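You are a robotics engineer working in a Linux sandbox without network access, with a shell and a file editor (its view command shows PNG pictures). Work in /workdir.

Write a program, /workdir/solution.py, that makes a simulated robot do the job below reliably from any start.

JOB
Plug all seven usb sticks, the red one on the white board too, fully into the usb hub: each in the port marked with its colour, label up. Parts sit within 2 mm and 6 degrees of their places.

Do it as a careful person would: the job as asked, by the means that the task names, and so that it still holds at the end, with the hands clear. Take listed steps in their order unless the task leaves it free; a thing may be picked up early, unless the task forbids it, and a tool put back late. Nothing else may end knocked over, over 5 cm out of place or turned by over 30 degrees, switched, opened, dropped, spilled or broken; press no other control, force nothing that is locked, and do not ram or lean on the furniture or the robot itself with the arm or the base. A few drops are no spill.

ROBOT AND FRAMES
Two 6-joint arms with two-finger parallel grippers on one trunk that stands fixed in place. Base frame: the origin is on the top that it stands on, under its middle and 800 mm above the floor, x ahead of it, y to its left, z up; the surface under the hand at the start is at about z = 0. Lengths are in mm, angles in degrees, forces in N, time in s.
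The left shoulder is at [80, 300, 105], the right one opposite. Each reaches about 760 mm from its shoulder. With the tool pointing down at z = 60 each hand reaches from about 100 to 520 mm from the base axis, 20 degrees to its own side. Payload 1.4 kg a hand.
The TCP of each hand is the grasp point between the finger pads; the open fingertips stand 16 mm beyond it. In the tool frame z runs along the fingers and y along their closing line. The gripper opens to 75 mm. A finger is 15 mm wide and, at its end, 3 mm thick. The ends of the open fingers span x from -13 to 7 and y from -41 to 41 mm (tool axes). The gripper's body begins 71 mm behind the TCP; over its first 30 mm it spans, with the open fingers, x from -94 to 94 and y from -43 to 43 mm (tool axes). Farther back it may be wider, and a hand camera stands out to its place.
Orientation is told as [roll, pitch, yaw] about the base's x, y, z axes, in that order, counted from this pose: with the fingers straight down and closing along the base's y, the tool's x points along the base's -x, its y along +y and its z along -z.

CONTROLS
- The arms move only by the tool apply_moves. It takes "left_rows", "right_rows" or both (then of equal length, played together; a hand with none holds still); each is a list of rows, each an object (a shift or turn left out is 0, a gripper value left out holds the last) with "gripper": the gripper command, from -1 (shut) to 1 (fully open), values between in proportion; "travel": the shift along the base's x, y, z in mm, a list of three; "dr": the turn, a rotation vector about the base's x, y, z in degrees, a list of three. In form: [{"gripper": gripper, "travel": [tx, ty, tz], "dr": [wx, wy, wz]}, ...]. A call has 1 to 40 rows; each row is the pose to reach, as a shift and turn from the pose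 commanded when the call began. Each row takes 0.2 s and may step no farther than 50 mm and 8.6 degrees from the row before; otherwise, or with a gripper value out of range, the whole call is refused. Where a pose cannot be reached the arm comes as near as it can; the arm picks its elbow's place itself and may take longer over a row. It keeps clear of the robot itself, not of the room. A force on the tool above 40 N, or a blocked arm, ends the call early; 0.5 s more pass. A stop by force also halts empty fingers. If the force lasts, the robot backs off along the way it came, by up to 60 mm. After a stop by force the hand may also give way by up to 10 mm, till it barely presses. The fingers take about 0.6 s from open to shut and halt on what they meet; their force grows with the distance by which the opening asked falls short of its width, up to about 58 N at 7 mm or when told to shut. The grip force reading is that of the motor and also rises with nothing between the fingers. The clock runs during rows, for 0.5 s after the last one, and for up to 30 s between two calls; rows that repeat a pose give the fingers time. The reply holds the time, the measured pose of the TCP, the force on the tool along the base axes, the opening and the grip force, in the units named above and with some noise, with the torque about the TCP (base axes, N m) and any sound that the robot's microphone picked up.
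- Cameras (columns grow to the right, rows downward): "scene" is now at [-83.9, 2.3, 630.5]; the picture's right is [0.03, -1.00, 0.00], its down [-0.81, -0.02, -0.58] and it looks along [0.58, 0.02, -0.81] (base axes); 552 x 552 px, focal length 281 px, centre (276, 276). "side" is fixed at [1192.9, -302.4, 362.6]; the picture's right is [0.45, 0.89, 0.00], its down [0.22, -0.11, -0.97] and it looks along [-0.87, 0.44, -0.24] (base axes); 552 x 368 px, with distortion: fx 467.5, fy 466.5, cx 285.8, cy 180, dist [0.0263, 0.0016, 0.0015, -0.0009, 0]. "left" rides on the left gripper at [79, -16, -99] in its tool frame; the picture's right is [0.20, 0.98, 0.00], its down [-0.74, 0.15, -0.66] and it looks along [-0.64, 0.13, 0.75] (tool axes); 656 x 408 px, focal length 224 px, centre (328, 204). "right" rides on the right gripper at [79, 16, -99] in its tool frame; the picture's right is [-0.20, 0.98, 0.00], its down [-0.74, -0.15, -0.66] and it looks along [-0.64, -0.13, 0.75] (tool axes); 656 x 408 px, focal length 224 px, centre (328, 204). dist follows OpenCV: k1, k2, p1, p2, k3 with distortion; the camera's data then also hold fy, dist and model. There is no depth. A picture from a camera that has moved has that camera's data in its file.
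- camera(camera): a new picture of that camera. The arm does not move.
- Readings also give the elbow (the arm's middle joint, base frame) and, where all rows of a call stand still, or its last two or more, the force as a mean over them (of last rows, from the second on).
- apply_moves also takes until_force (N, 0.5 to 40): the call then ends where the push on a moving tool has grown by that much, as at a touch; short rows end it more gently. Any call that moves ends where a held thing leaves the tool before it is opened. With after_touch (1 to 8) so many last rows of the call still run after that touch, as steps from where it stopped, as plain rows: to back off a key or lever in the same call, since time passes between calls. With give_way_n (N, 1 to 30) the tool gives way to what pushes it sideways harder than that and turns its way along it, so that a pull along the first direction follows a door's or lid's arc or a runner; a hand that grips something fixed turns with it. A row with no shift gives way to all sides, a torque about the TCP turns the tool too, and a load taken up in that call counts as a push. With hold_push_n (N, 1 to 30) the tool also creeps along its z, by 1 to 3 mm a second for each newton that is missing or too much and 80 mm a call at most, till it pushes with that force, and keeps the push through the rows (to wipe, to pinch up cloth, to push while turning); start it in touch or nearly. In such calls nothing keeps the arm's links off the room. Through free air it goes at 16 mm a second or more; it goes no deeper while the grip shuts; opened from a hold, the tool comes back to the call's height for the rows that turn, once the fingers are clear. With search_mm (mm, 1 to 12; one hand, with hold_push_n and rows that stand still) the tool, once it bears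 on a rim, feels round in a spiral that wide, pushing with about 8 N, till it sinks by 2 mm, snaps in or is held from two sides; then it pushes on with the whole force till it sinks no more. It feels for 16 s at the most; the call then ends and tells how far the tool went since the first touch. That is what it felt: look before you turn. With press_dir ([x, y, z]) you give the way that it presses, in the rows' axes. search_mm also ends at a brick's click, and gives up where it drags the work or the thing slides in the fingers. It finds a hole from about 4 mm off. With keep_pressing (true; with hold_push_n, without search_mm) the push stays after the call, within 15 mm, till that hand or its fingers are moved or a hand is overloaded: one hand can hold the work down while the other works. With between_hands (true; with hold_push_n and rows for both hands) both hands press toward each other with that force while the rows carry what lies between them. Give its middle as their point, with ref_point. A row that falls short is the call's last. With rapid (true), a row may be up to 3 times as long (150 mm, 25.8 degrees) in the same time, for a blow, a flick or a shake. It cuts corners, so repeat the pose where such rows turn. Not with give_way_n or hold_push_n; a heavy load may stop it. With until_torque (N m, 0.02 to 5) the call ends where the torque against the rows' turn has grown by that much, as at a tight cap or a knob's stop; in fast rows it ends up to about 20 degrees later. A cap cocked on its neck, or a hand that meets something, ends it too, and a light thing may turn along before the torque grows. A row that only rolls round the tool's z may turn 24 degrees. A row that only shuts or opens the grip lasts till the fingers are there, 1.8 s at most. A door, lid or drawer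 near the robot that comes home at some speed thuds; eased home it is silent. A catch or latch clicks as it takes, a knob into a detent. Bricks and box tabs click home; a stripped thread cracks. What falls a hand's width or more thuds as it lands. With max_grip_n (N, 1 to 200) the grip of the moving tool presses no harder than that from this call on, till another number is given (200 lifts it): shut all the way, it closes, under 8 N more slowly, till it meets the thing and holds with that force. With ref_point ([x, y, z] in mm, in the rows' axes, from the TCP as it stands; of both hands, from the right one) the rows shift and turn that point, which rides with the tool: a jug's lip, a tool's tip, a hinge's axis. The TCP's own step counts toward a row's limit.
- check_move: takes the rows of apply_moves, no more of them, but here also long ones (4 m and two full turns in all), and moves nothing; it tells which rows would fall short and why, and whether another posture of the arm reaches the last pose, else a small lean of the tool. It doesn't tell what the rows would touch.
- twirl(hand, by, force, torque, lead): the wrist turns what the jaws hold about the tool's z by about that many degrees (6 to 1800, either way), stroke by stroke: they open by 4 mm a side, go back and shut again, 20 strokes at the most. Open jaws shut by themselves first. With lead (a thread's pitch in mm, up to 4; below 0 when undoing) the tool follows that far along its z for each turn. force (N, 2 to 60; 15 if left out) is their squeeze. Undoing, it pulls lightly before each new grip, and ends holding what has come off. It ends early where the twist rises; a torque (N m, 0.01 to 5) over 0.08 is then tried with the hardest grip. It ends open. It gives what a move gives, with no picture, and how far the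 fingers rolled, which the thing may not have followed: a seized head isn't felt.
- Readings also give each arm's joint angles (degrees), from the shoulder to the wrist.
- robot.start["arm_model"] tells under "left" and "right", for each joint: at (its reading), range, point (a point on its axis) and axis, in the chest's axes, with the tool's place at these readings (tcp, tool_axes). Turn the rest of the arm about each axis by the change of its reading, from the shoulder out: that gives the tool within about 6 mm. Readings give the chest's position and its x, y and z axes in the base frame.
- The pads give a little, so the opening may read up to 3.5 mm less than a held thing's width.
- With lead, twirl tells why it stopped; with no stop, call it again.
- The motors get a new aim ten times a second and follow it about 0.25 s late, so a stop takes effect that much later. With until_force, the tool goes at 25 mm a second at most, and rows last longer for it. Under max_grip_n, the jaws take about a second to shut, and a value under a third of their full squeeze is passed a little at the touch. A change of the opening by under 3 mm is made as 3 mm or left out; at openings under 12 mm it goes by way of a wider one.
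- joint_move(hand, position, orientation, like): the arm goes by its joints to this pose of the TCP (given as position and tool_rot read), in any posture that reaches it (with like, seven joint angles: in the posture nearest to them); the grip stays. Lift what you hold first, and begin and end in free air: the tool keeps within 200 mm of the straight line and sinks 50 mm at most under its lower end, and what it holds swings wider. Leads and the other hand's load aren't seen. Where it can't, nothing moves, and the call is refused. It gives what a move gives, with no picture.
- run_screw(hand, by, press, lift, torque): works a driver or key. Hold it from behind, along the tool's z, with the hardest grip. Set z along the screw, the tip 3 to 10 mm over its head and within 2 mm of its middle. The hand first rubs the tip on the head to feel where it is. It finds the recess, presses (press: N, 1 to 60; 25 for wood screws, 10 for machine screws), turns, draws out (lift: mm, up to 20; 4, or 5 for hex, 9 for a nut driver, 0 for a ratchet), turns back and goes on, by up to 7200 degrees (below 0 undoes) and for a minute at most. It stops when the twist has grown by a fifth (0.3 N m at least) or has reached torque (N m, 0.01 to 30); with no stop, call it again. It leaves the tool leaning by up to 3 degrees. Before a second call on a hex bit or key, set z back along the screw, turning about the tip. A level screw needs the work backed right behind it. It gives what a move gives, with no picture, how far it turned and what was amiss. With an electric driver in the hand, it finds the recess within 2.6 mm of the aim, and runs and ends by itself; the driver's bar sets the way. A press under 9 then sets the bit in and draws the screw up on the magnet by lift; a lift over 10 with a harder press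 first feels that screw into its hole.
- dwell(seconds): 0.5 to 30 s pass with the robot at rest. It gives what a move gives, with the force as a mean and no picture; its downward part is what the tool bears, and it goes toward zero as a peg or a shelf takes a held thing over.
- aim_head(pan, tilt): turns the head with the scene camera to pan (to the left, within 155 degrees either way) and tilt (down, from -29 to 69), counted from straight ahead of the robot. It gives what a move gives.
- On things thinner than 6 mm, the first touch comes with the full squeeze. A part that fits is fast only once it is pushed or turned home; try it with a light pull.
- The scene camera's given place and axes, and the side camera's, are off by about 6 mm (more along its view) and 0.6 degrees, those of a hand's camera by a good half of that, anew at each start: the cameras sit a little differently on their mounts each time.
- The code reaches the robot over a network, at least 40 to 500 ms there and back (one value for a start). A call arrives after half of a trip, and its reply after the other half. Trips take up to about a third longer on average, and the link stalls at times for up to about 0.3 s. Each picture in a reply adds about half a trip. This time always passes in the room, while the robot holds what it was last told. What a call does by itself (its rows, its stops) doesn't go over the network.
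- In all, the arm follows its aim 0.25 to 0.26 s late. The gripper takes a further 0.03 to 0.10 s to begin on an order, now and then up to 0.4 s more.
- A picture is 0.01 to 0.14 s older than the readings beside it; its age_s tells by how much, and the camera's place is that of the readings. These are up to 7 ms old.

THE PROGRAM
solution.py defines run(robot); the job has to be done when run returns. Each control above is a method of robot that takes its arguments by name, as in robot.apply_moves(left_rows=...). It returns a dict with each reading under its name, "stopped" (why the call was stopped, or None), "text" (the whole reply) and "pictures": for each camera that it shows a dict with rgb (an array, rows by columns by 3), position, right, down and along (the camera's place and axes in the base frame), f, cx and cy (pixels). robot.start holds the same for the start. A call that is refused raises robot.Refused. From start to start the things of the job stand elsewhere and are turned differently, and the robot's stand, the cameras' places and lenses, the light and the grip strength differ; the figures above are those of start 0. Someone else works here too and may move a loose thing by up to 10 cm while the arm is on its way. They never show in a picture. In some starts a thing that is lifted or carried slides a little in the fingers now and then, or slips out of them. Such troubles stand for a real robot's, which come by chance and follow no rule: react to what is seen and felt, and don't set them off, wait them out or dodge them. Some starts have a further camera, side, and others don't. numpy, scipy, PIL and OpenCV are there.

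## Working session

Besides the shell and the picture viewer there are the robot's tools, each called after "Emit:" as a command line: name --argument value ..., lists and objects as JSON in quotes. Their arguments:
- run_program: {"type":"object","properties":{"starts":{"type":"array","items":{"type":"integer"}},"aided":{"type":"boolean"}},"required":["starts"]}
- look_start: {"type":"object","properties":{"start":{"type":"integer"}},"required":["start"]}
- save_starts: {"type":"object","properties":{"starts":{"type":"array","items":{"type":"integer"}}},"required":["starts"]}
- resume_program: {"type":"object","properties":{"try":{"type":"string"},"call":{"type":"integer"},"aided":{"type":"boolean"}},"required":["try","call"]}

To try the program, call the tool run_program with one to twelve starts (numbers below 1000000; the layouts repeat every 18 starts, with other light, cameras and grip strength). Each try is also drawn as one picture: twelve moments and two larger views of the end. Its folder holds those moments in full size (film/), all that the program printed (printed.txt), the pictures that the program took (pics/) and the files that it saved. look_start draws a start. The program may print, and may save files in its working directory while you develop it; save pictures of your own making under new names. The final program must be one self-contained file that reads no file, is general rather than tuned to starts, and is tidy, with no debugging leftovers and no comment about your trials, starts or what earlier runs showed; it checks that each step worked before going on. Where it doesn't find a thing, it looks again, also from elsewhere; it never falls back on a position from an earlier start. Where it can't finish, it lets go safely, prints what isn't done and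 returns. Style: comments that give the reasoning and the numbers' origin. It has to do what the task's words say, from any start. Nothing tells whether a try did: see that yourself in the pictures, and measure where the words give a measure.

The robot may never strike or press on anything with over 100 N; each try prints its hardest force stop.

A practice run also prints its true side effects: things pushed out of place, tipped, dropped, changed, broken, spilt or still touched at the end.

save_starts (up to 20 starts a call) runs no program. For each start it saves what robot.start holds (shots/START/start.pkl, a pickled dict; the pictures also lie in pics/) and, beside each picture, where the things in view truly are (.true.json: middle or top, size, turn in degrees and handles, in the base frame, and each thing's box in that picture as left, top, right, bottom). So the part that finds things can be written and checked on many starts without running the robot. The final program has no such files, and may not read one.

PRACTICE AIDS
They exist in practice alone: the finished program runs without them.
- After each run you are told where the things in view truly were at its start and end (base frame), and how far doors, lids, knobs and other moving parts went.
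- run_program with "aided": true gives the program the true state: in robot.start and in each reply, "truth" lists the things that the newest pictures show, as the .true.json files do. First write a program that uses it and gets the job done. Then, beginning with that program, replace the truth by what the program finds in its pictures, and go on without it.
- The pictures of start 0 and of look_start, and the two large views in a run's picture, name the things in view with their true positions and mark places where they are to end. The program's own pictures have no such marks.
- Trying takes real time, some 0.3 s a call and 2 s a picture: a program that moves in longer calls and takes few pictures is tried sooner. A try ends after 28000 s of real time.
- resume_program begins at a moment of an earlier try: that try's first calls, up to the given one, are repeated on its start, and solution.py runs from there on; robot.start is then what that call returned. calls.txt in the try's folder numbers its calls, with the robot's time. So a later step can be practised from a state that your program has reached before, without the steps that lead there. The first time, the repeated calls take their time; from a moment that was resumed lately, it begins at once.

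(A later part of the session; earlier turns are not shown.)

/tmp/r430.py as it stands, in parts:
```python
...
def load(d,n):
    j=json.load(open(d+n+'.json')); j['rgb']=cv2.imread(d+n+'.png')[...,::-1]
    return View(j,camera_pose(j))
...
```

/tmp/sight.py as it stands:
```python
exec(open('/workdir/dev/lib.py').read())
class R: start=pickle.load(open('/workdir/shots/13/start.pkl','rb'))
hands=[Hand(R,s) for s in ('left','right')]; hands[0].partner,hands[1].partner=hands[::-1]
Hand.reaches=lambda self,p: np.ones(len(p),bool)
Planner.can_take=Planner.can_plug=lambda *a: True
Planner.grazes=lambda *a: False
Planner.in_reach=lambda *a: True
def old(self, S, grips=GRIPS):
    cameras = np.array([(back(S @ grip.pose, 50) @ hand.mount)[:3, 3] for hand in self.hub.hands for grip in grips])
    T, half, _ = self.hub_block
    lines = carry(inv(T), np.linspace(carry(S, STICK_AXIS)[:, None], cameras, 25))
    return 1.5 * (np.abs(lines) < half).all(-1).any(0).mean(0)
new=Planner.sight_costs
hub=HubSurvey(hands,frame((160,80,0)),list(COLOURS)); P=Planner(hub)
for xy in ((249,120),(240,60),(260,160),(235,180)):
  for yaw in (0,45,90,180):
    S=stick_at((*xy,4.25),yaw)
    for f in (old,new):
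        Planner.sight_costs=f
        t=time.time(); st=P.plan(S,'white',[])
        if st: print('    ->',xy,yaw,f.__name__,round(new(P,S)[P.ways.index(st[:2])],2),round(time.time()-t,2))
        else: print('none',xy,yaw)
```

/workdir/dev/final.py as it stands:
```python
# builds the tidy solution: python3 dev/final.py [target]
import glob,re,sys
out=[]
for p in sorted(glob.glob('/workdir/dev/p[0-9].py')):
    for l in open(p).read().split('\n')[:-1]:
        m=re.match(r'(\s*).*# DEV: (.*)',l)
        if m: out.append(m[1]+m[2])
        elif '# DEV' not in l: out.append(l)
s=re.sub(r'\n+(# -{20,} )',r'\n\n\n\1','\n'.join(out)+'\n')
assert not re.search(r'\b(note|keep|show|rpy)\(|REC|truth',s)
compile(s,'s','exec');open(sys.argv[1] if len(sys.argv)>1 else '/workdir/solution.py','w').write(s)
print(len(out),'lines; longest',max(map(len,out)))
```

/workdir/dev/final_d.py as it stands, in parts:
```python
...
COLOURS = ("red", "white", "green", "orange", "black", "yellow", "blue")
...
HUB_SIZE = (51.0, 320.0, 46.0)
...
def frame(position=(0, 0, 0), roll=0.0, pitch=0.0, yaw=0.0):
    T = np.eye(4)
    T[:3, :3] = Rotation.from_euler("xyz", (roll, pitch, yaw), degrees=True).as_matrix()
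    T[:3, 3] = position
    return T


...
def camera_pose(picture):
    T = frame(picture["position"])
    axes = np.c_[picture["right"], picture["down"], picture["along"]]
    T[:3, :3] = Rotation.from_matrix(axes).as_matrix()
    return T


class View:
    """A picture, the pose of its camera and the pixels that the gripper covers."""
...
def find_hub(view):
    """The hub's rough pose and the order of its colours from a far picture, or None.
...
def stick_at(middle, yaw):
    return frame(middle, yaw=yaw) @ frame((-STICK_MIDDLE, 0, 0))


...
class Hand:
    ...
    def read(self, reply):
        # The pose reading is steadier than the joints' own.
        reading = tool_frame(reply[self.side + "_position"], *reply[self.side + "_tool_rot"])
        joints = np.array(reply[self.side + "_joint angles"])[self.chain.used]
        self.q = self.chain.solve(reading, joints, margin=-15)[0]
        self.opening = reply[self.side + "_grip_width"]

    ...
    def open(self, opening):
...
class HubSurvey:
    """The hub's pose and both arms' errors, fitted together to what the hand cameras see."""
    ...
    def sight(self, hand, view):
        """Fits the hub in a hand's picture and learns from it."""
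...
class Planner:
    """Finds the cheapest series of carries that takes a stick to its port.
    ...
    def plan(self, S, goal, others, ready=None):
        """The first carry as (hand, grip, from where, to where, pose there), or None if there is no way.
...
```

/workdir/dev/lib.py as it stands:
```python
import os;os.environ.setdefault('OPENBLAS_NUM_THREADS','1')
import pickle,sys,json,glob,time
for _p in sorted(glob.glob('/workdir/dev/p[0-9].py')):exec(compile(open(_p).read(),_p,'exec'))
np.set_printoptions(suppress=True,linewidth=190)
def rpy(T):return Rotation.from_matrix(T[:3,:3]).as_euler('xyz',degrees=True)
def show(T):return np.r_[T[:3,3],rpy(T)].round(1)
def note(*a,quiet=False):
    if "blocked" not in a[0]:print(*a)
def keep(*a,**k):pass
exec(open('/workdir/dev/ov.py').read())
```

```bash
cd /workdir; python3 dev/final.py; diff solution.py dev/final_d.py; python3 -m pyflakes solution.py 2>&1 | head; cat > /tmp/sight2.py <<'E'
exec(open('/tmp/sight.py').read().split("hub=HubSurvey")[0])
def note(*a,**k): pass
for n in range(18):
    th=json.load(open(f'/workdir/shots/{n}/pics/000_scene.true.json'))['things']
    hubs=[t for t in th if 'hub' in t['name']]
    h=hubs[0]
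    hub=HubSurvey(hands,frame((h['centre'][0]-HUB_SIZE[0]/2,h['centre'][1],0)),list(COLOURS)); P=Planner(hub)
    out=[]
    for t in th:
        if t['name']!='usb stick': continue
        for dy in (0,):
            S=stick_at(t['centre'],t['yaw']+dy)
            if np.abs(old(P,S)-new(P,S)).max()<1e-6: continue
            r=[]
            for f in (old,new):
                Planner.sight_costs=f
                st=P.plan(S,'black',[]); r.append(st and (st[0].side,st[1].name))
            if r[0]!=r[1]: out.append((t['centre'][:2],t['yaw'],r))
    print(n,h['name'],h['centre'],out)
E
timeout 100 python3 /tmp/sight2.py
```

```text
2130 lines; longest 120
1371,1372c1371,1372
<         """The row of costs for the hub hiding a stick from the camera of a hand that has come down to it."""
<         cameras = np.array([(back(S @ grip.pose, 24) @ hand.mount)[:3, 3] for hand in self.hub.hands for grip in grips])
---
>         """The row of costs for the hub hiding a stick from the camera of a hand that comes down to it."""
>         cameras = np.array([(back(S @ grip.pose, 50) @ hand.mount)[:3, 3] for hand in self.hub.hands for grip in grips])
1374,1378c1374,1375
<         points = carry(S, np.linspace(STICK_AXIS[0], STICK_AXIS[-1], 10))
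<         lines = carry(inv(T), np.linspace(points[:, None], cameras, 40))
<         hidden = (np.abs(lines) < half).all(-1).any(0).mean(0)
<         # With more than a third of it hidden, too little of a stick's pattern is left to know it by.
<         return 1.5 * hidden + 12 * np.maximum(0, hidden - 1 / 3)
---
>         lines = carry(inv(T), np.linspace(carry(S, STICK_AXIS)[:, None], cameras, 25))
>         return 1.5 * (np.abs(lines) < half).all(-1).any(0).mean(0)
1564a1562,1565
> class Moved(Trouble):
>     """A stick was moved while the hand came down to it."""
> 
> 
1770c1771
<             raise Trouble("it is not to be seen under the hand")
---
>             raise Moved("it is no longer under the hand")
2078c2079,2080
<             self.planner.doubt(start if hand.held is None else place, hand, grip, 0.6)
---
>             if not isinstance(trouble, Moved):
>                 self.planner.doubt(start if hand.held is None else place, hand, grip, 0.6)
python3.13: No module named pyflakes
Traceback (most recent call last):
  File "/tmp/sight2.py", line 6, in <module>
    h=hubs[0]
      ~~~~^^^
IndexError: list index out of range
```

```bash
cd /workdir; python3 - <<'E'
import json
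for t in json.load(open('/workdir/shots/13/pics/000_scene.true.json'))['things']: print(t['name'],t['centre'],t.get('size'),t.get('yaw'))
E
grep -n "^HUB_SIZE" dev/p*.py
```

```text
usb stick [550.0, 373.0, 17.0] [57.0, 20.0, 9.0] -86.0
usb stick [338.0, 163.0, 4.0] [57.0, 20.0, 9.0] -177.0
usb stick [380.0, -285.0, 4.0] [57.0, 20.0, 9.0] 152.0
usb stick [336.0, -161.0, 4.0] [57.0, 20.0, 9.0] -124.0
usb stick [102.0, -62.0, 4.0] [57.0, 20.0, 9.0] 90.0
usb stick [309.0, -80.0, 4.0] [57.0, 20.0, 9.0] 68.0
usb stick [71.0, -163.0, 4.0] [57.0, 20.0, 9.0] 158.0
camera target plate [408.0, 287.0, 14.0] [54.0, 54.0, 2.0] -88.0
crimp pin [304.0, 244.0, 3.0] [16.0, 8.0, 6.0] -59.0
copier copy key [490.0, -460.0, 46.0] None None
bench scale [325.0, -450.0, 9.0] [170.0, 220.0, 18.0] -90.0
red test lead [295.0, 444.0, 3.0] None None
white plastic board [539.0, 429.0, 6.0] [328.0, 331.0, 13.0] -87.0
copier check key [490.0, -500.0, 46.0] None None
pendant reverse key [540.0, 117.0, 26.0] None None
stick copier [530.0, -480.0, 23.0] [180.0, 124.0, 46.0] -90.0
dev/p0.py:32:HUB_SIZE = (51.0, 320.0, 46.0)
```

```bash
cd /workdir; python3 - <<'E'
s=open('/tmp/sight2.py').read()
s=s.replace("""    hubs=[t for t in th if 'hub' in t['name']]
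    h=hubs[0]
    hub=HubSurvey(hands,frame((h['centre'][0]-HUB_SIZE[0]/2,h['centre'][1],0)),list(COLOURS)); P=Planner(hub)
""","""    pic=pickle.load(open(f'/workdir/shots/{n}/start.pkl','rb'))['pictures']['scene']
    fh=find_hub(View(pic,camera_pose(pic)))
    c=np.round(fh[0][:2,3]/10)*10
    hub=HubSurvey(hands,frame((*c,0)),list(COLOURS)); P=Planner(hub)
""").replace("print(n,h['name'],h['centre'],out)","print(n,c,out,flush=True)")
open('/tmp/sight2.py','w').write(s)
E
timeout 100 python3 /tmp/sight2.py
```

```text
0 [260. 130.] []
1 [210. 190.] []
2 [210. 180.] []
3 [270. 140.] []
4 [200.  40.] []
5 [210. 140.] []
6 [220. 140.] []
7 [260. 140.] []
8 [210. 130.] []
9 [260.  30.] []
10 [270.  80.] []
11 [170.  60.] []
12 [210.  80.] []
13 [150.  80.] []
14 [200. 180.] []
```

Emit:
run_program --starts '[625]'

```text
start 625: the program ran to its end; ended at 785 s after 526 calls; force stops 0; side effects: none; picture: runs/042_start625/film.png
truly, at the start (base frame, mm): usb stick middle [550.0, 373.0, 17.0], turned -86.0 degrees; usb stick middle [338.0, 163.0, 4.0], turned -177.0 degrees; usb stick middle [380.0, -285.0, 4.0], turned 152.0 degrees; usb stick middle [336.0, -161.0, 4.0], turned -124.0 degrees; usb stick middle [102.0, -62.0, 4.0], turned 90.0 degrees; usb stick middle [309.0, -80.0, 4.0], turned 68.0 degrees; usb stick middle [71.0, -163.0, 4.0], turned 158.0 degrees; camera target plate middle [408.0, 287.0, 14.0], turned -88.0 degrees; copier copy key middle [490.0, -460.0, 46.0], slid to -0.0 (shut 0.0, open 2.0); bench scale middle [325.0, -450.0, 9.0], turned -90.0 degrees; red test lead middle [295.0, 444.0, 3.0]; white plastic board middle [539.0, 429.0, 6.0], turned -87.0 degrees; copier check key middle [490.0, -500.0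, 46.0], slid to -0.0 (shut 0.0, open 2.0); pendant reverse key middle [540.0, 117.0, 26.0], slid to -0.0 (shut 0.0, open 2.0); stick copier middle [530.0, -480.0, 23.0], turned -90.0 degrees; pendant power key middle [542.0, 93.0, 26.0], slid to -0.0 (shut 0.0, open 2.0)
truly, at the end (base frame, mm): usb stick middle [143.0, 217.0, 23.0], turned -179.0 degrees; usb stick middle [143.0, 172.0, 23.0], turned 179.0 degrees; usb stick middle [143.0, 126.0, 23.0], turned 180.0 degrees; usb stick middle [143.0, 80.0, 23.0], turned 180.0 degrees; usb stick middle [143.0, 34.0, 23.0], turned 180.0 degrees; usb stick middle [143.0, -12.0, 23.0], turned 180.0 degrees; usb stick middle [143.0, -58.0, 23.0], turned -180.0 degrees; copier power key middle [490.0, -416.0, 46.0], slid to -0.0 (shut 0.0, open 2.0); bench scale middle [325.0, -450.0, 9.0], turned -90.0 degrees; copier copy key middle [490.0, -460.0, 46.0], slid to -0.0 (shut 0.0, open 2.0); red test lead middle [295.0, 444.0, 3.0]; copier check key middle [490.0, -500.0, 46.0], slid to -0.0 (shut 0.0, open 2.0); camera target plate middle [408.0, 287.0, 14.0], turned -88.0 degrees; stick copier middle [530.0, -480.0, 23.0], turned -90.0 degrees; bench scale tare button middle [239.0, -505.0, 19.0], slid to -0.0 (shut 0.0, open 2.0); white plastic board middle [539.0, 429.0, 6.0], turned -87.0 degrees
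truly, parts that move: copier copy key slides from 0 (shut) to 2 (open) mm: -0 at the start, -0 to -0 on the way, -0 at the end; copier check key slides from 0 (shut) to 2 (open) mm: -0 at the start, -0 to -0 on the way, -0 at the end; pendant reverse key slides from 0 (shut) to 2 (open) mm: -0 at the start, -0 to -0 on the way, -0 at the end; pendant power key slides from 0 (shut) to 2 (open) mm: -0 at the start, -0 to -0 on the way, -0 at the end; copier power key slides from 0 (shut) to 2 (open) mm: -0 at the start, -0 to -0 on the way, -0 at the end; copier erase key slides from 0 (shut) to 2 (open) mm: -0 at the start, -0 to -0 on the way, -0 at the end; bench scale tare button slides from 0 (shut) to 2 (open) mm: -0 at the start, -0 to -0 on the way, -0 at the end; pendant minus key slides from 0 (shut) to 2 (open) mm: -0 at the start, -0 to -0 on the way, -0 at the end
All seven sticks are plugged in.
```

```bash
cd /workdir; cp solution.py dev/final_e.py; mkdir -p dev/v12; cp dev/p[0-6].py dev/v12/
```

```text
(no output)
```

Emit:
run_program --starts '[630,631,632,633,634,637,639,640,641,643,644,646]'

```text
start 630: the program ran to its end; ended at 935 s after 527 calls; force stops 0; side effects: none; picture: runs/043_start630/film.png
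truly, at the start (base frame, mm): usb stick middle [679.0, 355.0, 17.0], turned -89.0 degrees; usb stick middle [152.0, -21.0, 4.0], turned 114.0 degrees; usb stick middle [270.0, -193.0, 4.0], turned -62.0 degrees; usb stick middle [402.0, -118.0, 4.0], turned -106.0 degrees; usb stick middle [378.0, 230.0, 4.0], turned -72.0 degrees; usb stick middle [476.0, -218.0, 4.0], turned -71.0 degrees; usb stick middle [169.0, -187.0, 4.0], turned 125.0 degrees; crimp pin middle [404.0, 294.0, 3.0], turned -59.0 degrees; bench scale middle [425.0, -400.0, 9.0], turned -90.0 degrees; camera target plate middle [533.0, 275.0, 14.0], turned -91.0 degrees; bench scale tare button middle [339.0, -455.0, 19.0], slid to -0.0 (shut 0.0, open 2.0); copier power key middle [590.0, -366.0, 46.0], slid to -0.0 (shut 0.0, open 2.0); dowel pin middle [416.0, 91.0, 29.0], turned -90.0 degrees; dowel pin middle [364.0, 91.0, 29.0], turned -90.0 degrees; red test lead middle [395.0, 494.0, 3.0]; copier copy key middle [590.0, -410.0, 46.0], slid to -0.0 (shut 0.0, open 2.0)
truly, at the end (base frame, mm): usb stick middle [243.0, 267.0, 23.0], turned -179.0 degrees; usb stick middle [243.0, 222.0, 23.0], turned 180.0 degrees; usb stick middle [243.0, 176.0, 23.0], turned -180.0 degrees; usb stick middle [243.0, 130.0, 23.0], turned -180.0 degrees; usb stick middle [243.0, 84.0, 23.0], turned 180.0 degrees; usb stick middle [243.0, 38.0, 23.0], turned -180.0 degrees; usb stick middle [243.0, -8.0, 23.0], turned -180.0 degrees; bench scale tare button middle [339.0, -455.0, 19.0], slid to -0.0 (shut 0.0, open 2.0); bench scale middle [425.0, -400.0, 9.0], turned -90.0 degrees; red test lead middle [395.0, 494.0, 3.0]; crimp pin middle [404.0, 294.0, 3.0], turned -59.0 degrees; steel parts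 dish middle [390.0, -590.0, 21.0], turned -90.0 degrees; copier copy key middle [590.0, -410.0, 46.0], slid to -0.0 (shut 0.0, open 2.0); copier power key middle [590.0, -366.0, 46.0], slid to -0.0 (shut 0.0, open 2.0); copier check key middle [590.0, -450.0, 46.0], slid to -0.0 (shut 0.0, open 2.0); camera target plate middle [533.0, 275.0, 14.0], turned -91.0 degrees
truly, parts that move: bench scale tare button slides from 0 (shut) to 2 (open) mm: -0 at the start, -0 to -0 on the way, -0 at the end; copier power key slides from 0 (shut) to 2 (open) mm: -0 at the start, -0 to -0 on the way, -0 at the end; copier copy key slides from 0 (shut) to 2 (open) mm: -0 at the start, -0 to -0 on the way, -0 at the end; copier erase key slides from 0 (shut) to 2 (open) mm: -0 at the start, -0 to -0 on the way, -0 at the end; copier check key slides from 0 (shut) to 2 (open) mm: -0 at the start, -0 to -0 on the way, -0 at the end; pendant reverse key slides from 0 (shut) to 2 (open) mm: -0 at the start, -0 to -0 on the way, -0 at the end; pendant minus key slides from 0 (shut) to 2 (open) mm: -0 at the start, -0 to -0 on the way, -0 at the end; pendant stop key slides from 0 (shut) to 2 (open) mm: -0 at the start, -0 to -0 on the way, -0 at the end
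All seven sticks are plugged in.

start 631: the program ran to its end; ended at 823 s after 586 calls; force stops 0; side effects: none; picture: runs/043_start631/film.png
truly, at the start (base frame, mm): usb stick middle [605.0, 405.0, 17.0], turned -91.0 degrees; usb stick middle [387.0, 324.0, 4.0], turned 91.0 degrees; usb stick middle [257.0, -89.0, 4.0], turned 80.0 degrees; usb stick middle [313.0, -28.0, 4.0], turned 69.0 degrees; usb stick middle [277.0, -186.0, 4.0], turned -177.0 degrees; usb stick middle [411.0, 19.0, 4.0], turned -180.0 degrees; usb stick middle [367.0, -160.0, 4.0], turned 84.0 degrees; camera target plate middle [456.0, 332.0, 14.0], turned -93.0 degrees; bench scale middle [375.0, -350.0, 9.0], turned -90.0 degrees; crimp pin middle [354.0, 344.0, 3.0], turned -59.0 degrees; copier power key middle [540.0, -316.0, 46.0], slid to -0.0 (shut 0.0, open 2.0); copier copy key middle [540.0, -360.0, 46.0], slid to -0.0 (shut 0.0, open 2.0); dowel pin middle [366.0, 141.0, 29.0], turned -90.0 degrees; bench scale tare button middle [289.0, -405.0, 19.0], slid to -0.0 (shut 0.0, open 2.0); copier check key middle [540.0, -400.0, 46.0], slid to -0.0 (shut 0.0, open 2.0); dowel pin middle [314.0, 141.0, 29.0], turned -90.0 degrees
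truly, at the end (base frame, mm): usb stick middle [193.0, 318.0, 23.0], turned -179.0 degrees; usb stick middle [193.0, 272.0, 23.0], turned -180.0 degrees; usb stick middle [193.0, 226.0, 23.0], turned -180.0 degrees; usb stick middle [193.0, 180.0, 23.0], turned 180.0 degrees; usb stick middle [193.0, 134.0, 23.0], turned -180.0 degrees; usb stick middle [193.0, 88.0, 23.0], turned -180.0 degrees; usb stick middle [193.0, 42.0, 23.0], turned 180.0 degrees; bench scale middle [375.0, -350.0, 9.0], turned -90.0 degrees; bench scale tare button middle [289.0, -405.0, 19.0], slid to -0.0 (shut 0.0, open 2.0); crimp pin middle [354.0, 344.0, 3.0], turned -59.0 degrees; camera target plate middle [456.0, 332.0, 14.0], turned -93.0 degrees; copier check key middle [540.0, -400.0, 46.0], slid to -0.0 (shut 0.0, open 2.0); steel parts dish middle [340.0, -540.0, 21.0], turned -90.0 degrees; copier copy key middle [540.0, -360.0, 46.0], slid to -0.0 (shut 0.0, open 2.0); red test lead middle [345.0, 544.0, 3.0]; copier power key middle [540.0, -316.0, 46.0], slid to -0.0 (shut 0.0, open 2.0)
truly, parts that move: copier power key slides from 0 (shut) to 2 (open) mm: -0 at the start, -0 to -0 on the way, -0 at the end; copier copy key slides from 0 (shut) to 2 (open) mm: -0 at the start, -0 to -0 on the way, -0 at the end; bench scale tare button slides from 0 (shut) to 2 (open) mm: -0 at the start, -0 to -0 on the way, -0 at the end; copier check key slides from 0 (shut) to 2 (open) mm: -0 at the start, -0 to -0 on the way, -0 at the end; copier erase key slides from 0 (shut) to 2 (open) mm: -0 at the start, -0 to -0 on the way, -0 at the end; pendant reverse key slides from 0 (shut) to 2 (open) mm: -0 at the start, -0 to -0 on the way, -0 at the end; pendant stop key slides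 from 0 (shut) to 2 (open) mm: -0 at the start, -0 to -0 on the way, -0 at the end; pendant minus key slides from 0 (shut) to 2 (open) mm: -0 at the start, -0 to -0 on the way, -0 at the end
The red stick needs another go: it is not to be seen under the hand
All seven sticks are plugged in.

start 632: the program ran to its end; ended at 986 s after 611 calls; force stops 0; side effects: none; picture: runs/043_start632/film.png
truly, at the start (base frame, mm): usb stick middle [621.0, 393.0, 17.0], turned -89.0 degrees; usb stick middle [317.0, 23.0, 4.0], turned -10.0 degrees; usb stick middle [81.0, -123.0, 4.0], turned 73.0 degrees; usb stick middle [159.0, -11.0, 4.0], turned 115.0 degrees; usb stick middle [137.0, -240.0, 4.0], turned 170.0 degrees; usb stick middle [420.0, -91.0, 4.0], turned 120.0 degrees; usb stick middle [424.0, 24.0, 4.0], turned -175.0 degrees; bench scale middle [375.0, -350.0, 9.0], turned -90.0 degrees; camera target plate middle [474.0, 314.0, 14.0], turned -91.0 degrees; crimp pin middle [354.0, 344.0, 3.0], turned -59.0 degrees; copier power key middle [540.0, -316.0, 46.0], slid to -0.0 (shut 0.0, open 2.0); copier copy key middle [540.0, -360.0, 46.0], slid to -0.0 (shut 0.0, open 2.0); dowel pin middle [366.0, 141.0, 29.0], turned -90.0 degrees; bench scale tare button middle [289.0, -405.0, 19.0], slid to -0.0 (shut 0.0, open 2.0); copier check key middle [540.0, -400.0, 46.0], slid to -0.0 (shut 0.0, open 2.0); dowel pin middle [314.0, 141.0, 29.0], turned -90.0 degrees
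truly, at the end (base frame, mm): usb stick middle [193.0, 318.0, 23.0], turned -180.0 degrees; usb stick middle [193.0, 272.0, 23.0], turned -180.0 degrees; usb stick middle [193.0, 226.0, 23.0], turned 180.0 degrees; usb stick middle [193.0, 180.0, 23.0], turned -180.0 degrees; usb stick middle [193.0, 134.0, 23.0], turned 180.0 degrees; usb stick middle [193.0, 88.0, 23.0], turned -179.0 degrees; usb stick middle [193.0, 42.0, 23.0], turned 180.0 degrees; bench scale middle [375.0, -350.0, 9.0], turned -90.0 degrees; bench scale tare button middle [289.0, -405.0, 19.0], slid to -0.0 (shut 0.0, open 2.0); crimp pin middle [354.0, 344.0, 3.0], turned -59.0 degrees; red test lead middle [345.0, 544.0, 3.0]; copier check key middle [540.0, -400.0, 46.0], slid to -0.0 (shut 0.0, open 2.0); copier erase key middle [540.0, -440.0, 46.0], slid to -0.0 (shut 0.0, open 2.0); copier copy key middle [540.0, -360.0, 46.0], slid to -0.0 (shut 0.0, open 2.0); steel parts dish middle [340.0, -540.0, 21.0], turned -90.0 degrees; camera target plate middle [474.0, 314.0, 14.0], turned -91.0 degrees
truly, parts that move: copier power key slides from 0 (shut) to 2 (open) mm: -0 at the start, -0 to -0 on the way, -0 at the end; copier copy key slides from 0 (shut) to 2 (open) mm: -0 at the start, -0 to -0 on the way, -0 at the end; bench scale tare button slides from 0 (shut) to 2 (open) mm: -0 at the start, -0 to -0 on the way, -0 at the end; copier check key slides from 0 (shut) to 2 (open) mm: -0 at the start, -0 to -0 on the way, -0 at the end; copier erase key slides from 0 (shut) to 2 (open) mm: -0 at the start, -0 to -0 on the way, -0 at the end; pendant reverse key slides from 0 (shut) to 2 (open) mm: -0 at the start, -0 to -0 on the way, -0 at the end; pendant minus key slides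 from 0 (shut) to 2 (open) mm: -0 at the start, -0 to -0 on the way, -0 at the end
All seven sticks are plugged in.

start 633: the program ran to its end; ended at 996 s after 559 calls; force stops 0; side effects: none; picture: runs/043_start633/film.png
truly, at the start (base frame, mm): usb stick middle [668.0, 342.0, 17.0], turned -96.0 degrees; usb stick middle [316.0, -120.0, 4.0], turned -136.0 degrees; usb stick middle [455.0, -117.0, 4.0], turned -48.0 degrees; usb stick middle [386.0, -219.0, 4.0], turned 21.0 degrees; usb stick middle [461.0, -26.0, 4.0], turned -71.0 degrees; usb stick middle [176.0, -145.0, 4.0], turned -39.0 degrees; usb stick middle [449.0, -251.0, 4.0], turned 74.0 degrees; crimp pin middle [404.0, 294.0, 3.0], turned -59.0 degrees; bench scale middle [425.0, -400.0, 9.0], turned -90.0 degrees; camera target plate middle [514.0, 281.0, 14.0], turned -98.0 degrees; bench scale tare button middle [339.0, -455.0, 19.0], slid to -0.0 (shut 0.0, open 2.0); copier power key middle [590.0, -366.0, 46.0], slid to -0.0 (shut 0.0, open 2.0); dowel pin middle [416.0, 91.0, 29.0], turned -90.0 degrees; dowel pin middle [364.0, 91.0, 29.0], turned -90.0 degrees; red test lead middle [395.0, 494.0, 3.0]; copier copy key middle [590.0, -410.0, 46.0], slid to -0.0 (shut 0.0, open 2.0)
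truly, at the end (base frame, mm): usb stick middle [243.0, 267.0, 23.0], turned -179.0 degrees; usb stick middle [243.0, 222.0, 23.0], turned 180.0 degrees; usb stick middle [243.0, 176.0, 23.0], turned -180.0 degrees; usb stick middle [243.0, 130.0, 23.0], turned -180.0 degrees; usb stick middle [243.0, 84.0, 23.0], turned -179.0 degrees; usb stick middle [243.0, 38.0, 23.0], turned -179.0 degrees; usb stick middle [243.0, -8.0, 23.0], turned -180.0 degrees; bench scale tare button middle [339.0, -455.0, 19.0], slid to -0.0 (shut 0.0, open 2.0); bench scale middle [425.0, -400.0, 9.0], turned -90.0 degrees; red test lead middle [395.0, 494.0, 3.0]; steel parts dish middle [390.0, -590.0, 21.0], turned -90.0 degrees; copier copy key middle [590.0, -410.0, 46.0], slid to -0.0 (shut 0.0, open 2.0); copier power key middle [590.0, -366.0, 46.0], slid to -0.0 (shut 0.0, open 2.0); copier check key middle [590.0, -450.0, 46.0], slid to -0.0 (shut 0.0, open 2.0); camera target plate middle [514.0, 281.0, 14.0], turned -98.0 degrees; copier erase key middle [590.0, -490.0, 46.0], slid to -0.0 (shut 0.0, open 2.0)
truly, parts that move: bench scale tare button slides from 0 (shut) to 2 (open) mm: -0 at the start, -0 to -0 on the way, -0 at the end; copier power key slides from 0 (shut) to 2 (open) mm: -0 at the start, -0 to -0 on the way, -0 at the end; copier copy key slides from 0 (shut) to 2 (open) mm: -0 at the start, -0 to -0 on the way, -0 at the end; copier erase key slides from 0 (shut) to 2 (open) mm: -0 at the start, -0 to -0 on the way, -0 at the end; copier check key slides from 0 (shut) to 2 (open) mm: -0 at the start, -0 to -0 on the way, -0 at the end; pendant reverse key slides from 0 (shut) to 2 (open) mm: -0 at the start, -0 to -0 on the way, -0 at the end;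 pendant stop key slides from 0 (shut) to 2 (open) mm: -0 at the start, -0 to -0 on the way, -0 at the end; pendant minus key slides from 0 (shut) to 2 (open) mm: -0 at the start, -0 to -0 on the way, -0 at the end
All seven sticks are plugged in.

start 634: the program ran to its end; ended at 770 s after 517 calls; force stops 0; side effects: none; picture: runs/043_start634/film.png
truly, at the start (base frame, mm): usb stick middle [635.0, 259.0, 17.0], turned -85.0 degrees; usb stick middle [436.0, -41.0, 4.0], turned -140.0 degrees; usb stick middle [356.0, -204.0, 4.0], turned -158.0 degrees; usb stick middle [318.0, -125.0, 4.0], turned -158.0 degrees; usb stick middle [291.0, -269.0, 4.0], turned 178.0 degrees; usb stick middle [206.0, -278.0, 4.0], turned -165.0 degrees; usb stick middle [432.0, -312.0, 4.0], turned -100.0 degrees; crimp pin middle [354.0, 194.0, 3.0], turned -59.0 degrees; red test lead middle [345.0, 394.0, 3.0]; camera target plate middle [495.0, 169.0, 14.0], turned -87.0 degrees; bench scale middle [375.0, -500.0, 9.0], turned -90.0 degrees; copier power key middle [540.0, -466.0, 46.0], slid to -0.0 (shut 0.0, open 2.0); white plastic board middle [622.0, 314.0, 6.0], turned -86.0 degrees; dowel pin middle [366.0, -61.0, 29.0], turned -90.0 degrees; dowel pin middle [314.0, -61.0, 29.0], turned -90.0 degrees; copier copy key middle [540.0, -510.0, 46.0], slid to -0.0 (shut 0.0, open 2.0)
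truly, at the end (base frame, mm): usb stick middle [193.0, 168.0, 23.0], turned -180.0 degrees; usb stick middle [193.0, 122.0, 23.0], turned 180.0 degrees; usb stick middle [193.0, 76.0, 23.0], turned -180.0 degrees; usb stick middle [193.0, 30.0, 23.0], turned -180.0 degrees; usb stick middle [193.0, -16.0, 23.0], turned -180.0 degrees; usb stick middle [193.0, -62.0, 23.0], turned -180.0 degrees; usb stick middle [193.0, -108.0, 23.0], turned 180.0 degrees; red test lead middle [345.0, 394.0, 3.0]; bench scale middle [375.0, -500.0, 9.0], turned -90.0 degrees; copier power key middle [540.0, -466.0, 46.0], slid to -0.0 (shut 0.0, open 2.0); bench scale tare button middle [289.0, -555.0, 19.0], slid to -0.0 (shut 0.0, open 2.0); copier copy key middle [540.0, -510.0, 46.0], slid to -0.0 (shut 0.0, open 2.0); copier check key middle [540.0, -550.0, 46.0], slid to -0.0 (shut 0.0, open 2.0); crimp pin middle [354.0, 194.0, 3.0], turned -59.0 degrees; copier erase key middle [540.0, -590.0, 46.0], slid to -0.0 (shut 0.0, open 2.0); stick copier middle [580.0, -530.0, 23.0], turned -90.0 degrees
truly, parts that move: copier power key slides from 0 (shut) to 2 (open) mm: -0 at the start, -0 to -0 on the way, -0 at the end; copier copy key slides from 0 (shut) to 2 (open) mm: -0 at the start, -0 to -0 on the way, -0 at the end; copier check key slides from 0 (shut) to 2 (open) mm: -0 at the start, -0 to -0 on the way, -0 at the end; copier erase key slides from 0 (shut) to 2 (open) mm: -0 at the start, -0 to -0 on the way, -0 at the end; bench scale tare button slides from 0 (shut) to 2 (open) mm: -0 at the start, -0 to -0 on the way, -0 at the end; pendant power key slides from 0 (shut) to 2 (open) mm: -0 at the start, -0 to -0 on the way, -0 at the end; pendant reverse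 key slides from 0 (shut) to 2 (open) mm: -0 at the start, -0 to -0 on the way, -0 at the end; pendant minus key slides from 0 (shut) to 2 (open) mm: -0 at the start, -0 to -0 on the way, -0 at the end
The yellow stick needs another go: it is not to be seen under the hand
The yellow stick needs another go: it is not where it seemed to be
The blue stick needs another go: stopped in row 2 (right hand): the held thing left the tool; the commanded pose is now the measured one
All seven sticks are plugged in.

start 637: the program ran to its end; ended at 1090 s after 599 calls; force stops 0; side effects: none; picture: runs/043_start637/film.png
truly, at the start (base frame, mm): usb stick middle [657.0, 352.0, 17.0], turned -88.0 degrees; usb stick middle [429.0, -154.0, 4.0], turned 151.0 degrees; usb stick middle [436.0, -249.0, 4.0], turned -97.0 degrees; usb stick middle [140.0, -51.0, 4.0], turned 167.0 degrees; usb stick middle [282.0, -271.0, 4.0], turned -78.0 degrees; usb stick middle [404.0, -35.0, 4.0], turned -20.0 degrees; usb stick middle [378.0, 167.0, 4.0], turned -105.0 degrees; crimp pin middle [404.0, 294.0, 3.0], turned -59.0 degrees; bench scale middle [425.0, -400.0, 9.0], turned -90.0 degrees; camera target plate middle [512.0, 271.0, 14.0], turned -90.0 degrees; bench scale tare button middle [339.0, -455.0, 19.0], slid to -0.0 (shut 0.0, open 2.0); copier power key middle [590.0, -366.0, 46.0], slid to -0.0 (shut 0.0, open 2.0); dowel pin middle [416.0, 91.0, 29.0], turned -90.0 degrees; dowel pin middle [364.0, 91.0, 29.0], turned -90.0 degrees; red test lead middle [395.0, 494.0, 3.0]; copier copy key middle [590.0, -410.0, 46.0], slid to -0.0 (shut 0.0, open 2.0)
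truly, at the end (base frame, mm): usb stick middle [243.0, 268.0, 23.0], turned -180.0 degrees; usb stick middle [243.0, 222.0, 23.0], turned 180.0 degrees; usb stick middle [243.0, 176.0, 23.0], turned 180.0 degrees; usb stick middle [243.0, 130.0, 23.0], turned -180.0 degrees; usb stick middle [243.0, 84.0, 23.0], turned -180.0 degrees; usb stick middle [243.0, 38.0, 23.0], turned 180.0 degrees; usb stick middle [243.0, -8.0, 23.0], turned 180.0 degrees; bench scale tare button middle [339.0, -455.0, 19.0], slid to -0.0 (shut 0.0, open 2.0); bench scale middle [425.0, -400.0, 9.0], turned -90.0 degrees; red test lead middle [395.0, 494.0, 3.0]; crimp pin middle [404.0, 294.0, 3.0], turned -59.0 degrees; steel parts dish middle [390.0, -590.0, 21.0], turned -90.0 degrees; camera target plate middle [512.0, 271.0, 14.0], turned -90.0 degrees; copier copy key middle [590.0, -410.0, 46.0], slid to -0.0 (shut 0.0, open 2.0); copier check key middle [590.0, -450.0, 46.0], slid to -0.0 (shut 0.0, open 2.0); copier power key middle [590.0, -366.0, 46.0], slid to -0.0 (shut 0.0, open 2.0)
truly, parts that move: bench scale tare button slides from 0 (shut) to 2 (open) mm: -0 at the start, -0 to -0 on the way, -0 at the end; copier power key slides from 0 (shut) to 2 (open) mm: -0 at the start, -0 to -0 on the way, -0 at the end; copier copy key slides from 0 (shut) to 2 (open) mm: -0 at the start, -0 to -0 on the way, -0 at the end; copier erase key slides from 0 (shut) to 2 (open) mm: -0 at the start, -0 to -0 on the way, -0 at the end; copier check key slides from 0 (shut) to 2 (open) mm: -0 at the start, -0 to -0 on the way, -0 at the end; pendant reverse key slides from 0 (shut) to 2 (open) mm: -0 at the start, -0 to -0 on the way, -0 at the end; pendant stop key slides from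 0 (shut) to 2 (open) mm: -0 at the start, -0 to -0 on the way, -0 at the end; pendant minus key slides from 0 (shut) to 2 (open) mm: -0 at the start, -0 to -0 on the way, -0 at the end
All seven sticks are plugged in.

start 639: the program ran to its end; ended at 775 s after 507 calls; force stops 0; side effects: none; picture: runs/043_start639/film.png
truly, at the start (base frame, mm): usb stick middle [671.0, 261.0, 17.0], turned -92.0 degrees; usb stick middle [374.0, -325.0, 4.0], turned -139.0 degrees; usb stick middle [475.0, -131.0, 4.0], turned -93.0 degrees; usb stick middle [154.0, -137.0, 4.0], turned -42.0 degrees; usb stick middle [347.0, -150.0, 4.0], turned -113.0 degrees; usb stick middle [405.0, -203.0, 4.0], turned 105.0 degrees; usb stick middle [166.0, -224.0, 4.0], turned 47.0 degrees; red test lead middle [395.0, 394.0, 3.0]; crimp pin middle [404.0, 194.0, 3.0], turned -59.0 degrees; camera target plate middle [522.0, 190.0, 14.0], turned -94.0 degrees; bench scale middle [425.0, -500.0, 9.0], turned -90.0 degrees; dowel pin middle [416.0, -61.0, 29.0], turned -90.0 degrees; dowel pin middle [364.0, -61.0, 29.0], turned -90.0 degrees; copier power key middle [590.0, -466.0, 46.0], slid to -0.0 (shut 0.0, open 2.0); pin stand middle [390.0, -35.0, 9.0], turned -90.0 degrees; bench scale tare button middle [339.0, -555.0, 19.0], slid to -0.0 (shut 0.0, open 2.0)
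truly, at the end (base frame, mm): usb stick middle [243.0, 168.0, 23.0], turned -180.0 degrees; usb stick middle [243.0, 122.0, 23.0], turned -180.0 degrees; usb stick middle [243.0, 75.0, 23.0], turned -179.0 degrees; usb stick middle [243.0, 30.0, 23.0], turned -179.0 degrees; usb stick middle [243.0, -16.0, 23.0], turned -179.0 degrees; usb stick middle [243.0, -63.0, 23.0], turned -179.0 degrees; usb stick middle [243.0, -108.0, 23.0], turned 180.0 degrees; red test lead middle [395.0, 394.0, 3.0]; bench scale middle [425.0, -500.0, 9.0], turned -90.0 degrees; bench scale tare button middle [339.0, -555.0, 19.0], slid to -0.0 (shut 0.0, open 2.0); copier power key middle [590.0, -466.0, 46.0], slid to -0.0 (shut 0.0, open 2.0); crimp pin middle [404.0, 194.0, 3.0], turned -59.0 degrees; copier copy key middle [590.0, -510.0, 46.0], slid to -0.0 (shut 0.0, open 2.0); copier check key middle [590.0, -550.0, 46.0], slid to -0.0 (shut 0.0, open 2.0); camera target plate middle [522.0, 190.0, 14.0], turned -94.0 degrees; copier erase key middle [590.0, -590.0, 46.0], slid to -0.0 (shut 0.0, open 2.0)
truly, parts that move: copier power key slides from 0 (shut) to 2 (open) mm: -0 at the start, -0 to -0 on the way, -0 at the end; bench scale tare button slides from 0 (shut) to 2 (open) mm: -0 at the start, -0 to -0 on the way, -0 at the end; copier copy key slides from 0 (shut) to 2 (open) mm: -0 at the start, -0 to -0 on the way, -0 at the end; copier erase key slides from 0 (shut) to 2 (open) mm: -0 at the start, -0 to -0 on the way, -0 at the end; copier check key slides from 0 (shut) to 2 (open) mm: -0 at the start, -0 to -0 on the way, -0 at the end; pendant reverse key slides from 0 (shut) to 2 (open) mm: -0 at the start, -0 to -0 on the way, -0 at the end; pendant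 minus key slides from 0 (shut) to 2 (open) mm: -0 at the start, -0 to -0 on the way, -0 at the end; pendant stop key slides from 0 (shut) to 2 (open) mm: -0 at the start, -0 to -0 on the way, -0 at the end
The white stick needs another go: it is not to be seen under the hand
All seven sticks are plugged in.

start 640: the program ran to its end; ended at 970 s after 539 calls; force stops 0; side effects: none; picture: runs/043_start640/film.png
truly, at the start (base frame, mm): usb stick middle [684.0, 312.0, 17.0], turned -88.0 degrees; usb stick middle [192.0, -146.0, 4.0], turned 175.0 degrees; usb stick middle [454.0, -291.0, 4.0], turned 15.0 degrees; usb stick middle [394.0, 185.0, 4.0], turned 138.0 degrees; usb stick middle [473.0, -217.0, 4.0], turned -130.0 degrees; usb stick middle [403.0, -159.0, 4.0], turned 38.0 degrees; usb stick middle [492.0, -99.0, 4.0], turned 130.0 degrees; crimp pin middle [404.0, 244.0, 3.0], turned -59.0 degrees; camera target plate middle [539.0, 230.0, 14.0], turned -90.0 degrees; red test lead middle [395.0, 444.0, 3.0]; bench scale middle [425.0, -450.0, 9.0], turned -90.0 degrees; copier power key middle [590.0, -416.0, 46.0], slid to -0.0 (shut 0.0, open 2.0); bench scale tare button middle [339.0, -505.0, 19.0], slid to -0.0 (shut 0.0, open 2.0); dowel pin middle [416.0, 41.0, 29.0], turned -90.0 degrees; dowel pin middle [364.0, 41.0, 29.0], turned -90.0 degrees; pin stand middle [390.0, 15.0, 9.0], turned -90.0 degrees
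truly, at the end (base frame, mm): usb stick middle [243.0, 218.0, 23.0], turned -180.0 degrees; usb stick middle [243.0, 172.0, 23.0], turned -180.0 degrees; usb stick middle [243.0, 126.0, 23.0], turned -180.0 degrees; usb stick middle [243.0, 80.0, 23.0], turned -180.0 degrees; usb stick middle [243.0, 34.0, 23.0], turned -180.0 degrees; usb stick middle [243.0, -12.0, 23.0], turned -180.0 degrees; usb stick middle [243.0, -58.0, 23.0], turned -180.0 degrees; red test lead middle [395.0, 444.0, 3.0]; bench scale middle [425.0, -450.0, 9.0], turned -90.0 degrees; bench scale tare button middle [339.0, -505.0, 19.0], slid to -0.0 (shut 0.0, open 2.0); crimp pin middle [404.0, 244.0, 3.0], turned -59.0 degrees; copier power key middle [590.0, -416.0, 46.0], slid to -0.0 (shut 0.0, open 2.0); copier copy key middle [590.0, -460.0, 46.0], slid to -0.0 (shut 0.0, open 2.0); steel parts dish middle [390.0, -640.0, 21.0], turned -90.0 degrees; copier check key middle [590.0, -500.0, 46.0], slid to -0.0 (shut 0.0, open 2.0); camera target plate middle [539.0, 230.0, 14.0], turned -90.0 degrees
truly, parts that move: copier power key slides from 0 (shut) to 2 (open) mm: -0 at the start, -0 to -0 on the way, -0 at the end; bench scale tare button slides from 0 (shut) to 2 (open) mm: -0 at the start, -0 to -0 on the way, -0 at the end; copier copy key slides from 0 (shut) to 2 (open) mm: -0 at the start, -0 to -0 on the way, -0 at the end; pendant reverse key slides from 0 (shut) to 2 (open) mm: -0 at the start, -0 to -0 on the way, -0 at the end; pendant minus key slides from 0 (shut) to 2 (open) mm: -0 at the start, -0 to -0 on the way, -0 at the end; pendant stop key slides from 0 (shut) to 2 (open) mm: -0 at the start, -0 to -0 on the way, -0 at the end; pendant run key slides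 from 0 (shut) to 2 (open) mm: -0 at the start, -0 to -0 on the way, -0 at the end; pendant power key slides from 0 (shut) to 2 (open) mm: -0 at the start, -0 to -0 on the way, -0 at the end
All seven sticks are plugged in.

start 641: the program ran to its end; ended at 954 s after 544 calls; force stops 0; side effects: none; picture: runs/043_start641/film.png
truly, at the start (base frame, mm): usb stick middle [569.0, 303.0, 17.0], turned -81.0 degrees; usb stick middle [265.0, -77.0, 4.0], turned 22.0 degrees; usb stick middle [185.0, -237.0, 4.0], turned 66.0 degrees; usb stick middle [370.0, -109.0, 4.0], turned 85.0 degrees; usb stick middle [278.0, 125.0, 4.0], turned 9.0 degrees; usb stick middle [380.0, -308.0, 4.0], turned -14.0 degrees; usb stick middle [102.0, -119.0, 4.0], turned -144.0 degrees; camera target plate middle [436.0, 204.0, 14.0], turned -83.0 degrees; copier power key middle [490.0, -416.0, 46.0], slid to -0.0 (shut 0.0, open 2.0); white plastic board middle [553.0, 358.0, 6.0], turned -82.0 degrees; copier copy key middle [490.0, -460.0, 46.0], slid to -0.0 (shut 0.0, open 2.0); bench scale middle [325.0, -450.0, 9.0], turned -90.0 degrees; red test lead middle [295.0, 444.0, 3.0]; copier check key middle [490.0, -500.0, 46.0], slid to -0.0 (shut 0.0, open 2.0); pendant reverse key middle [540.0, 117.0, 26.0], slid to -0.0 (shut 0.0, open 2.0); stick copier middle [530.0, -480.0, 23.0], turned -90.0 degrees
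truly, at the end (base frame, mm): usb stick middle [143.0, 217.0, 23.0], turned -179.0 degrees; usb stick middle [143.0, 172.0, 23.0], turned 180.0 degrees; usb stick middle [143.0, 126.0, 23.0], turned 179.0 degrees; usb stick middle [143.0, 80.0, 23.0], turned 180.0 degrees; usb stick middle [143.0, 34.0, 23.0], turned -180.0 degrees; usb stick middle [143.0, -12.0, 23.0], turned 180.0 degrees; usb stick middle [143.0, -58.0, 23.0], turned -180.0 degrees; bench scale middle [325.0, -450.0, 9.0], turned -90.0 degrees; copier power key middle [490.0, -416.0, 46.0], slid to -0.0 (shut 0.0, open 2.0); red test lead middle [295.0, 444.0, 3.0]; copier copy key middle [490.0, -460.0, 46.0], slid to -0.0 (shut 0.0, open 2.0); copier check key middle [490.0, -500.0, 46.0], slid to -0.0 (shut 0.0, open 2.0); copier erase key middle [490.0, -540.0, 46.0], slid to -0.0 (shut 0.0, open 2.0); bench scale tare button middle [239.0, -505.0, 19.0], slid to -0.0 (shut 0.0, open 2.0); stick copier middle [530.0, -480.0, 23.0], turned -90.0 degrees; crimp pin middle [304.0, 244.0, 3.0], turned -59.0 degrees
truly, parts that move: copier power key slides from 0 (shut) to 2 (open) mm: -0 at the start, -0 to -0 on the way, -0 at the end; copier copy key slides from 0 (shut) to 2 (open) mm: -0 at the start, -0 to -0 on the way, -0 at the end; copier check key slides from 0 (shut) to 2 (open) mm: -0 at the start, -0 to -0 on the way, -0 at the end; pendant reverse key slides from 0 (shut) to 2 (open) mm: -0 at the start, -0 to -0 on the way, -0 at the end; copier erase key slides from 0 (shut) to 2 (open) mm: -0 at the start, -0 to -0 on the way, -0 at the end; bench scale tare button slides from 0 (shut) to 2 (open) mm: -0 at the start, -0 to -0 on the way, -0 at the end; pendant minus key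 slides from 0 (shut) to 2 (open) mm: -0 at the start, -0 to -0 on the way, -0 at the end; pendant run key slides from 0 (shut) to 2 (open) mm: -0 at the start, -0 to -0 on the way, -0 at the end
All seven sticks are plugged in.

start 643: the program ran to its end; ended at 878 s after 528 calls; force stops 0; side effects: none; picture: runs/043_start643/film.png
truly, at the start (base frame, mm): usb stick middle [550.0, 373.0, 17.0], turned -86.0 degrees; usb stick middle [338.0, 163.0, 4.0], turned -177.0 degrees; usb stick middle [380.0, -285.0, 4.0], turned 152.0 degrees; usb stick middle [336.0, -161.0, 4.0], turned -124.0 degrees; usb stick middle [102.0, -62.0, 4.0], turned 90.0 degrees; usb stick middle [309.0, -80.0, 4.0], turned 68.0 degrees; usb stick middle [71.0, -163.0, 4.0], turned 158.0 degrees; camera target plate middle [408.0, 287.0, 14.0], turned -88.0 degrees; copier copy key middle [490.0, -460.0, 46.0], slid to -0.0 (shut 0.0, open 2.0); bench scale middle [325.0, -450.0, 9.0], turned -90.0 degrees; red test lead middle [295.0, 444.0, 3.0]; white plastic board middle [539.0, 429.0, 6.0], turned -87.0 degrees; copier check key middle [490.0, -500.0, 46.0], slid to -0.0 (shut 0.0, open 2.0); pendant reverse key middle [540.0, 117.0, 26.0], slid to -0.0 (shut 0.0, open 2.0); stick copier middle [530.0, -480.0, 23.0], turned -90.0 degrees; pendant power key middle [542.0, 93.0, 26.0], slid to -0.0 (shut 0.0, open 2.0)
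truly, at the end (base frame, mm): usb stick middle [143.0, 217.0, 23.0], turned -178.0 degrees; usb stick middle [143.0, 172.0, 23.0], turned 180.0 degrees; usb stick middle [143.0, 126.0, 23.0], turned -179.0 degrees; usb stick middle [143.0, 80.0, 23.0], turned 180.0 degrees; usb stick middle [143.0, 34.0, 23.0], turned -180.0 degrees; usb stick middle [143.0, -12.0, 23.0], turned 180.0 degrees; usb stick middle [143.0, -58.0, 23.0], turned 180.0 degrees; copier power key middle [490.0, -416.0, 46.0], slid to -0.0 (shut 0.0, open 2.0); bench scale middle [325.0, -450.0, 9.0], turned -90.0 degrees; copier copy key middle [490.0, -460.0, 46.0], slid to -0.0 (shut 0.0, open 2.0); red test lead middle [295.0, 444.0, 3.0]; copier check key middle [490.0, -500.0, 46.0], slid to -0.0 (shut 0.0, open 2.0); camera target plate middle [408.0, 287.0, 14.0], turned -88.0 degrees; stick copier middle [530.0, -480.0, 23.0], turned -90.0 degrees; bench scale tare button middle [239.0, -505.0, 19.0], slid to -0.0 (shut 0.0, open 2.0); white plastic board middle [539.0, 429.0, 6.0], turned -87.0 degrees
truly, parts that move: copier copy key slides from 0 (shut) to 2 (open) mm: -0 at the start, -0 to -0 on the way, -0 at the end; copier check key slides from 0 (shut) to 2 (open) mm: -0 at the start, -0 to -0 on the way, -0 at the end; pendant reverse key slides from 0 (shut) to 2 (open) mm: -0 at the start, -0 to -0 on the way, -0 at the end; pendant power key slides from 0 (shut) to 2 (open) mm: -0 at the start, -0 to -0 on the way, -0 at the end; copier power key slides from 0 (shut) to 2 (open) mm: -0 at the start, -0 to -0 on the way, -0 at the end; copier erase key slides from 0 (shut) to 2 (open) mm: -0 at the start, -0 to -0 on the way, -0 at the end; bench scale tare button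 slides from 0 (shut) to 2 (open) mm: -0 at the start, -0 to -0 on the way, -0 at the end; pendant minus key slides from 0 (shut) to 2 (open) mm: -0 at the start, -0 to -0 on the way, -0 at the end
All seven sticks are plugged in.

start 644: the program ran to its end; ended at 1956 s after 1191 calls; force stops 0; side effects: none; picture: runs/043_start644/film.png
truly, at the start (base frame, mm): usb stick middle [647.0, 389.0, 17.0], turned -91.0 degrees; usb stick middle [181.0, -177.0, 4.0], turned 43.0 degrees; usb stick middle [433.0, -155.0, 4.0], turned -98.0 degrees; usb stick middle [171.0, -86.0, 4.0], turned 70.0 degrees; usb stick middle [386.0, 258.0, 4.0], turned 25.0 degrees; usb stick middle [430.0, -12.0, 4.0], turned -19.0 degrees; usb stick middle [322.0, -92.0, 4.0], turned -123.0 degrees; bench scale middle [375.0, -350.0, 9.0], turned -90.0 degrees; crimp pin middle [354.0, 344.0, 3.0], turned -59.0 degrees; camera target plate middle [498.0, 316.0, 14.0], turned -93.0 degrees; copier power key middle [540.0, -316.0, 46.0], slid to -0.0 (shut 0.0, open 2.0); copier copy key middle [540.0, -360.0, 46.0], slid to -0.0 (shut 0.0, open 2.0); dowel pin middle [366.0, 141.0, 29.0], turned -90.0 degrees; bench scale tare button middle [289.0, -405.0, 19.0], slid to -0.0 (shut 0.0, open 2.0); dowel pin middle [314.0, 141.0, 29.0], turned -90.0 degrees; pin stand middle [340.0, 115.0, 9.0], turned -90.0 degrees
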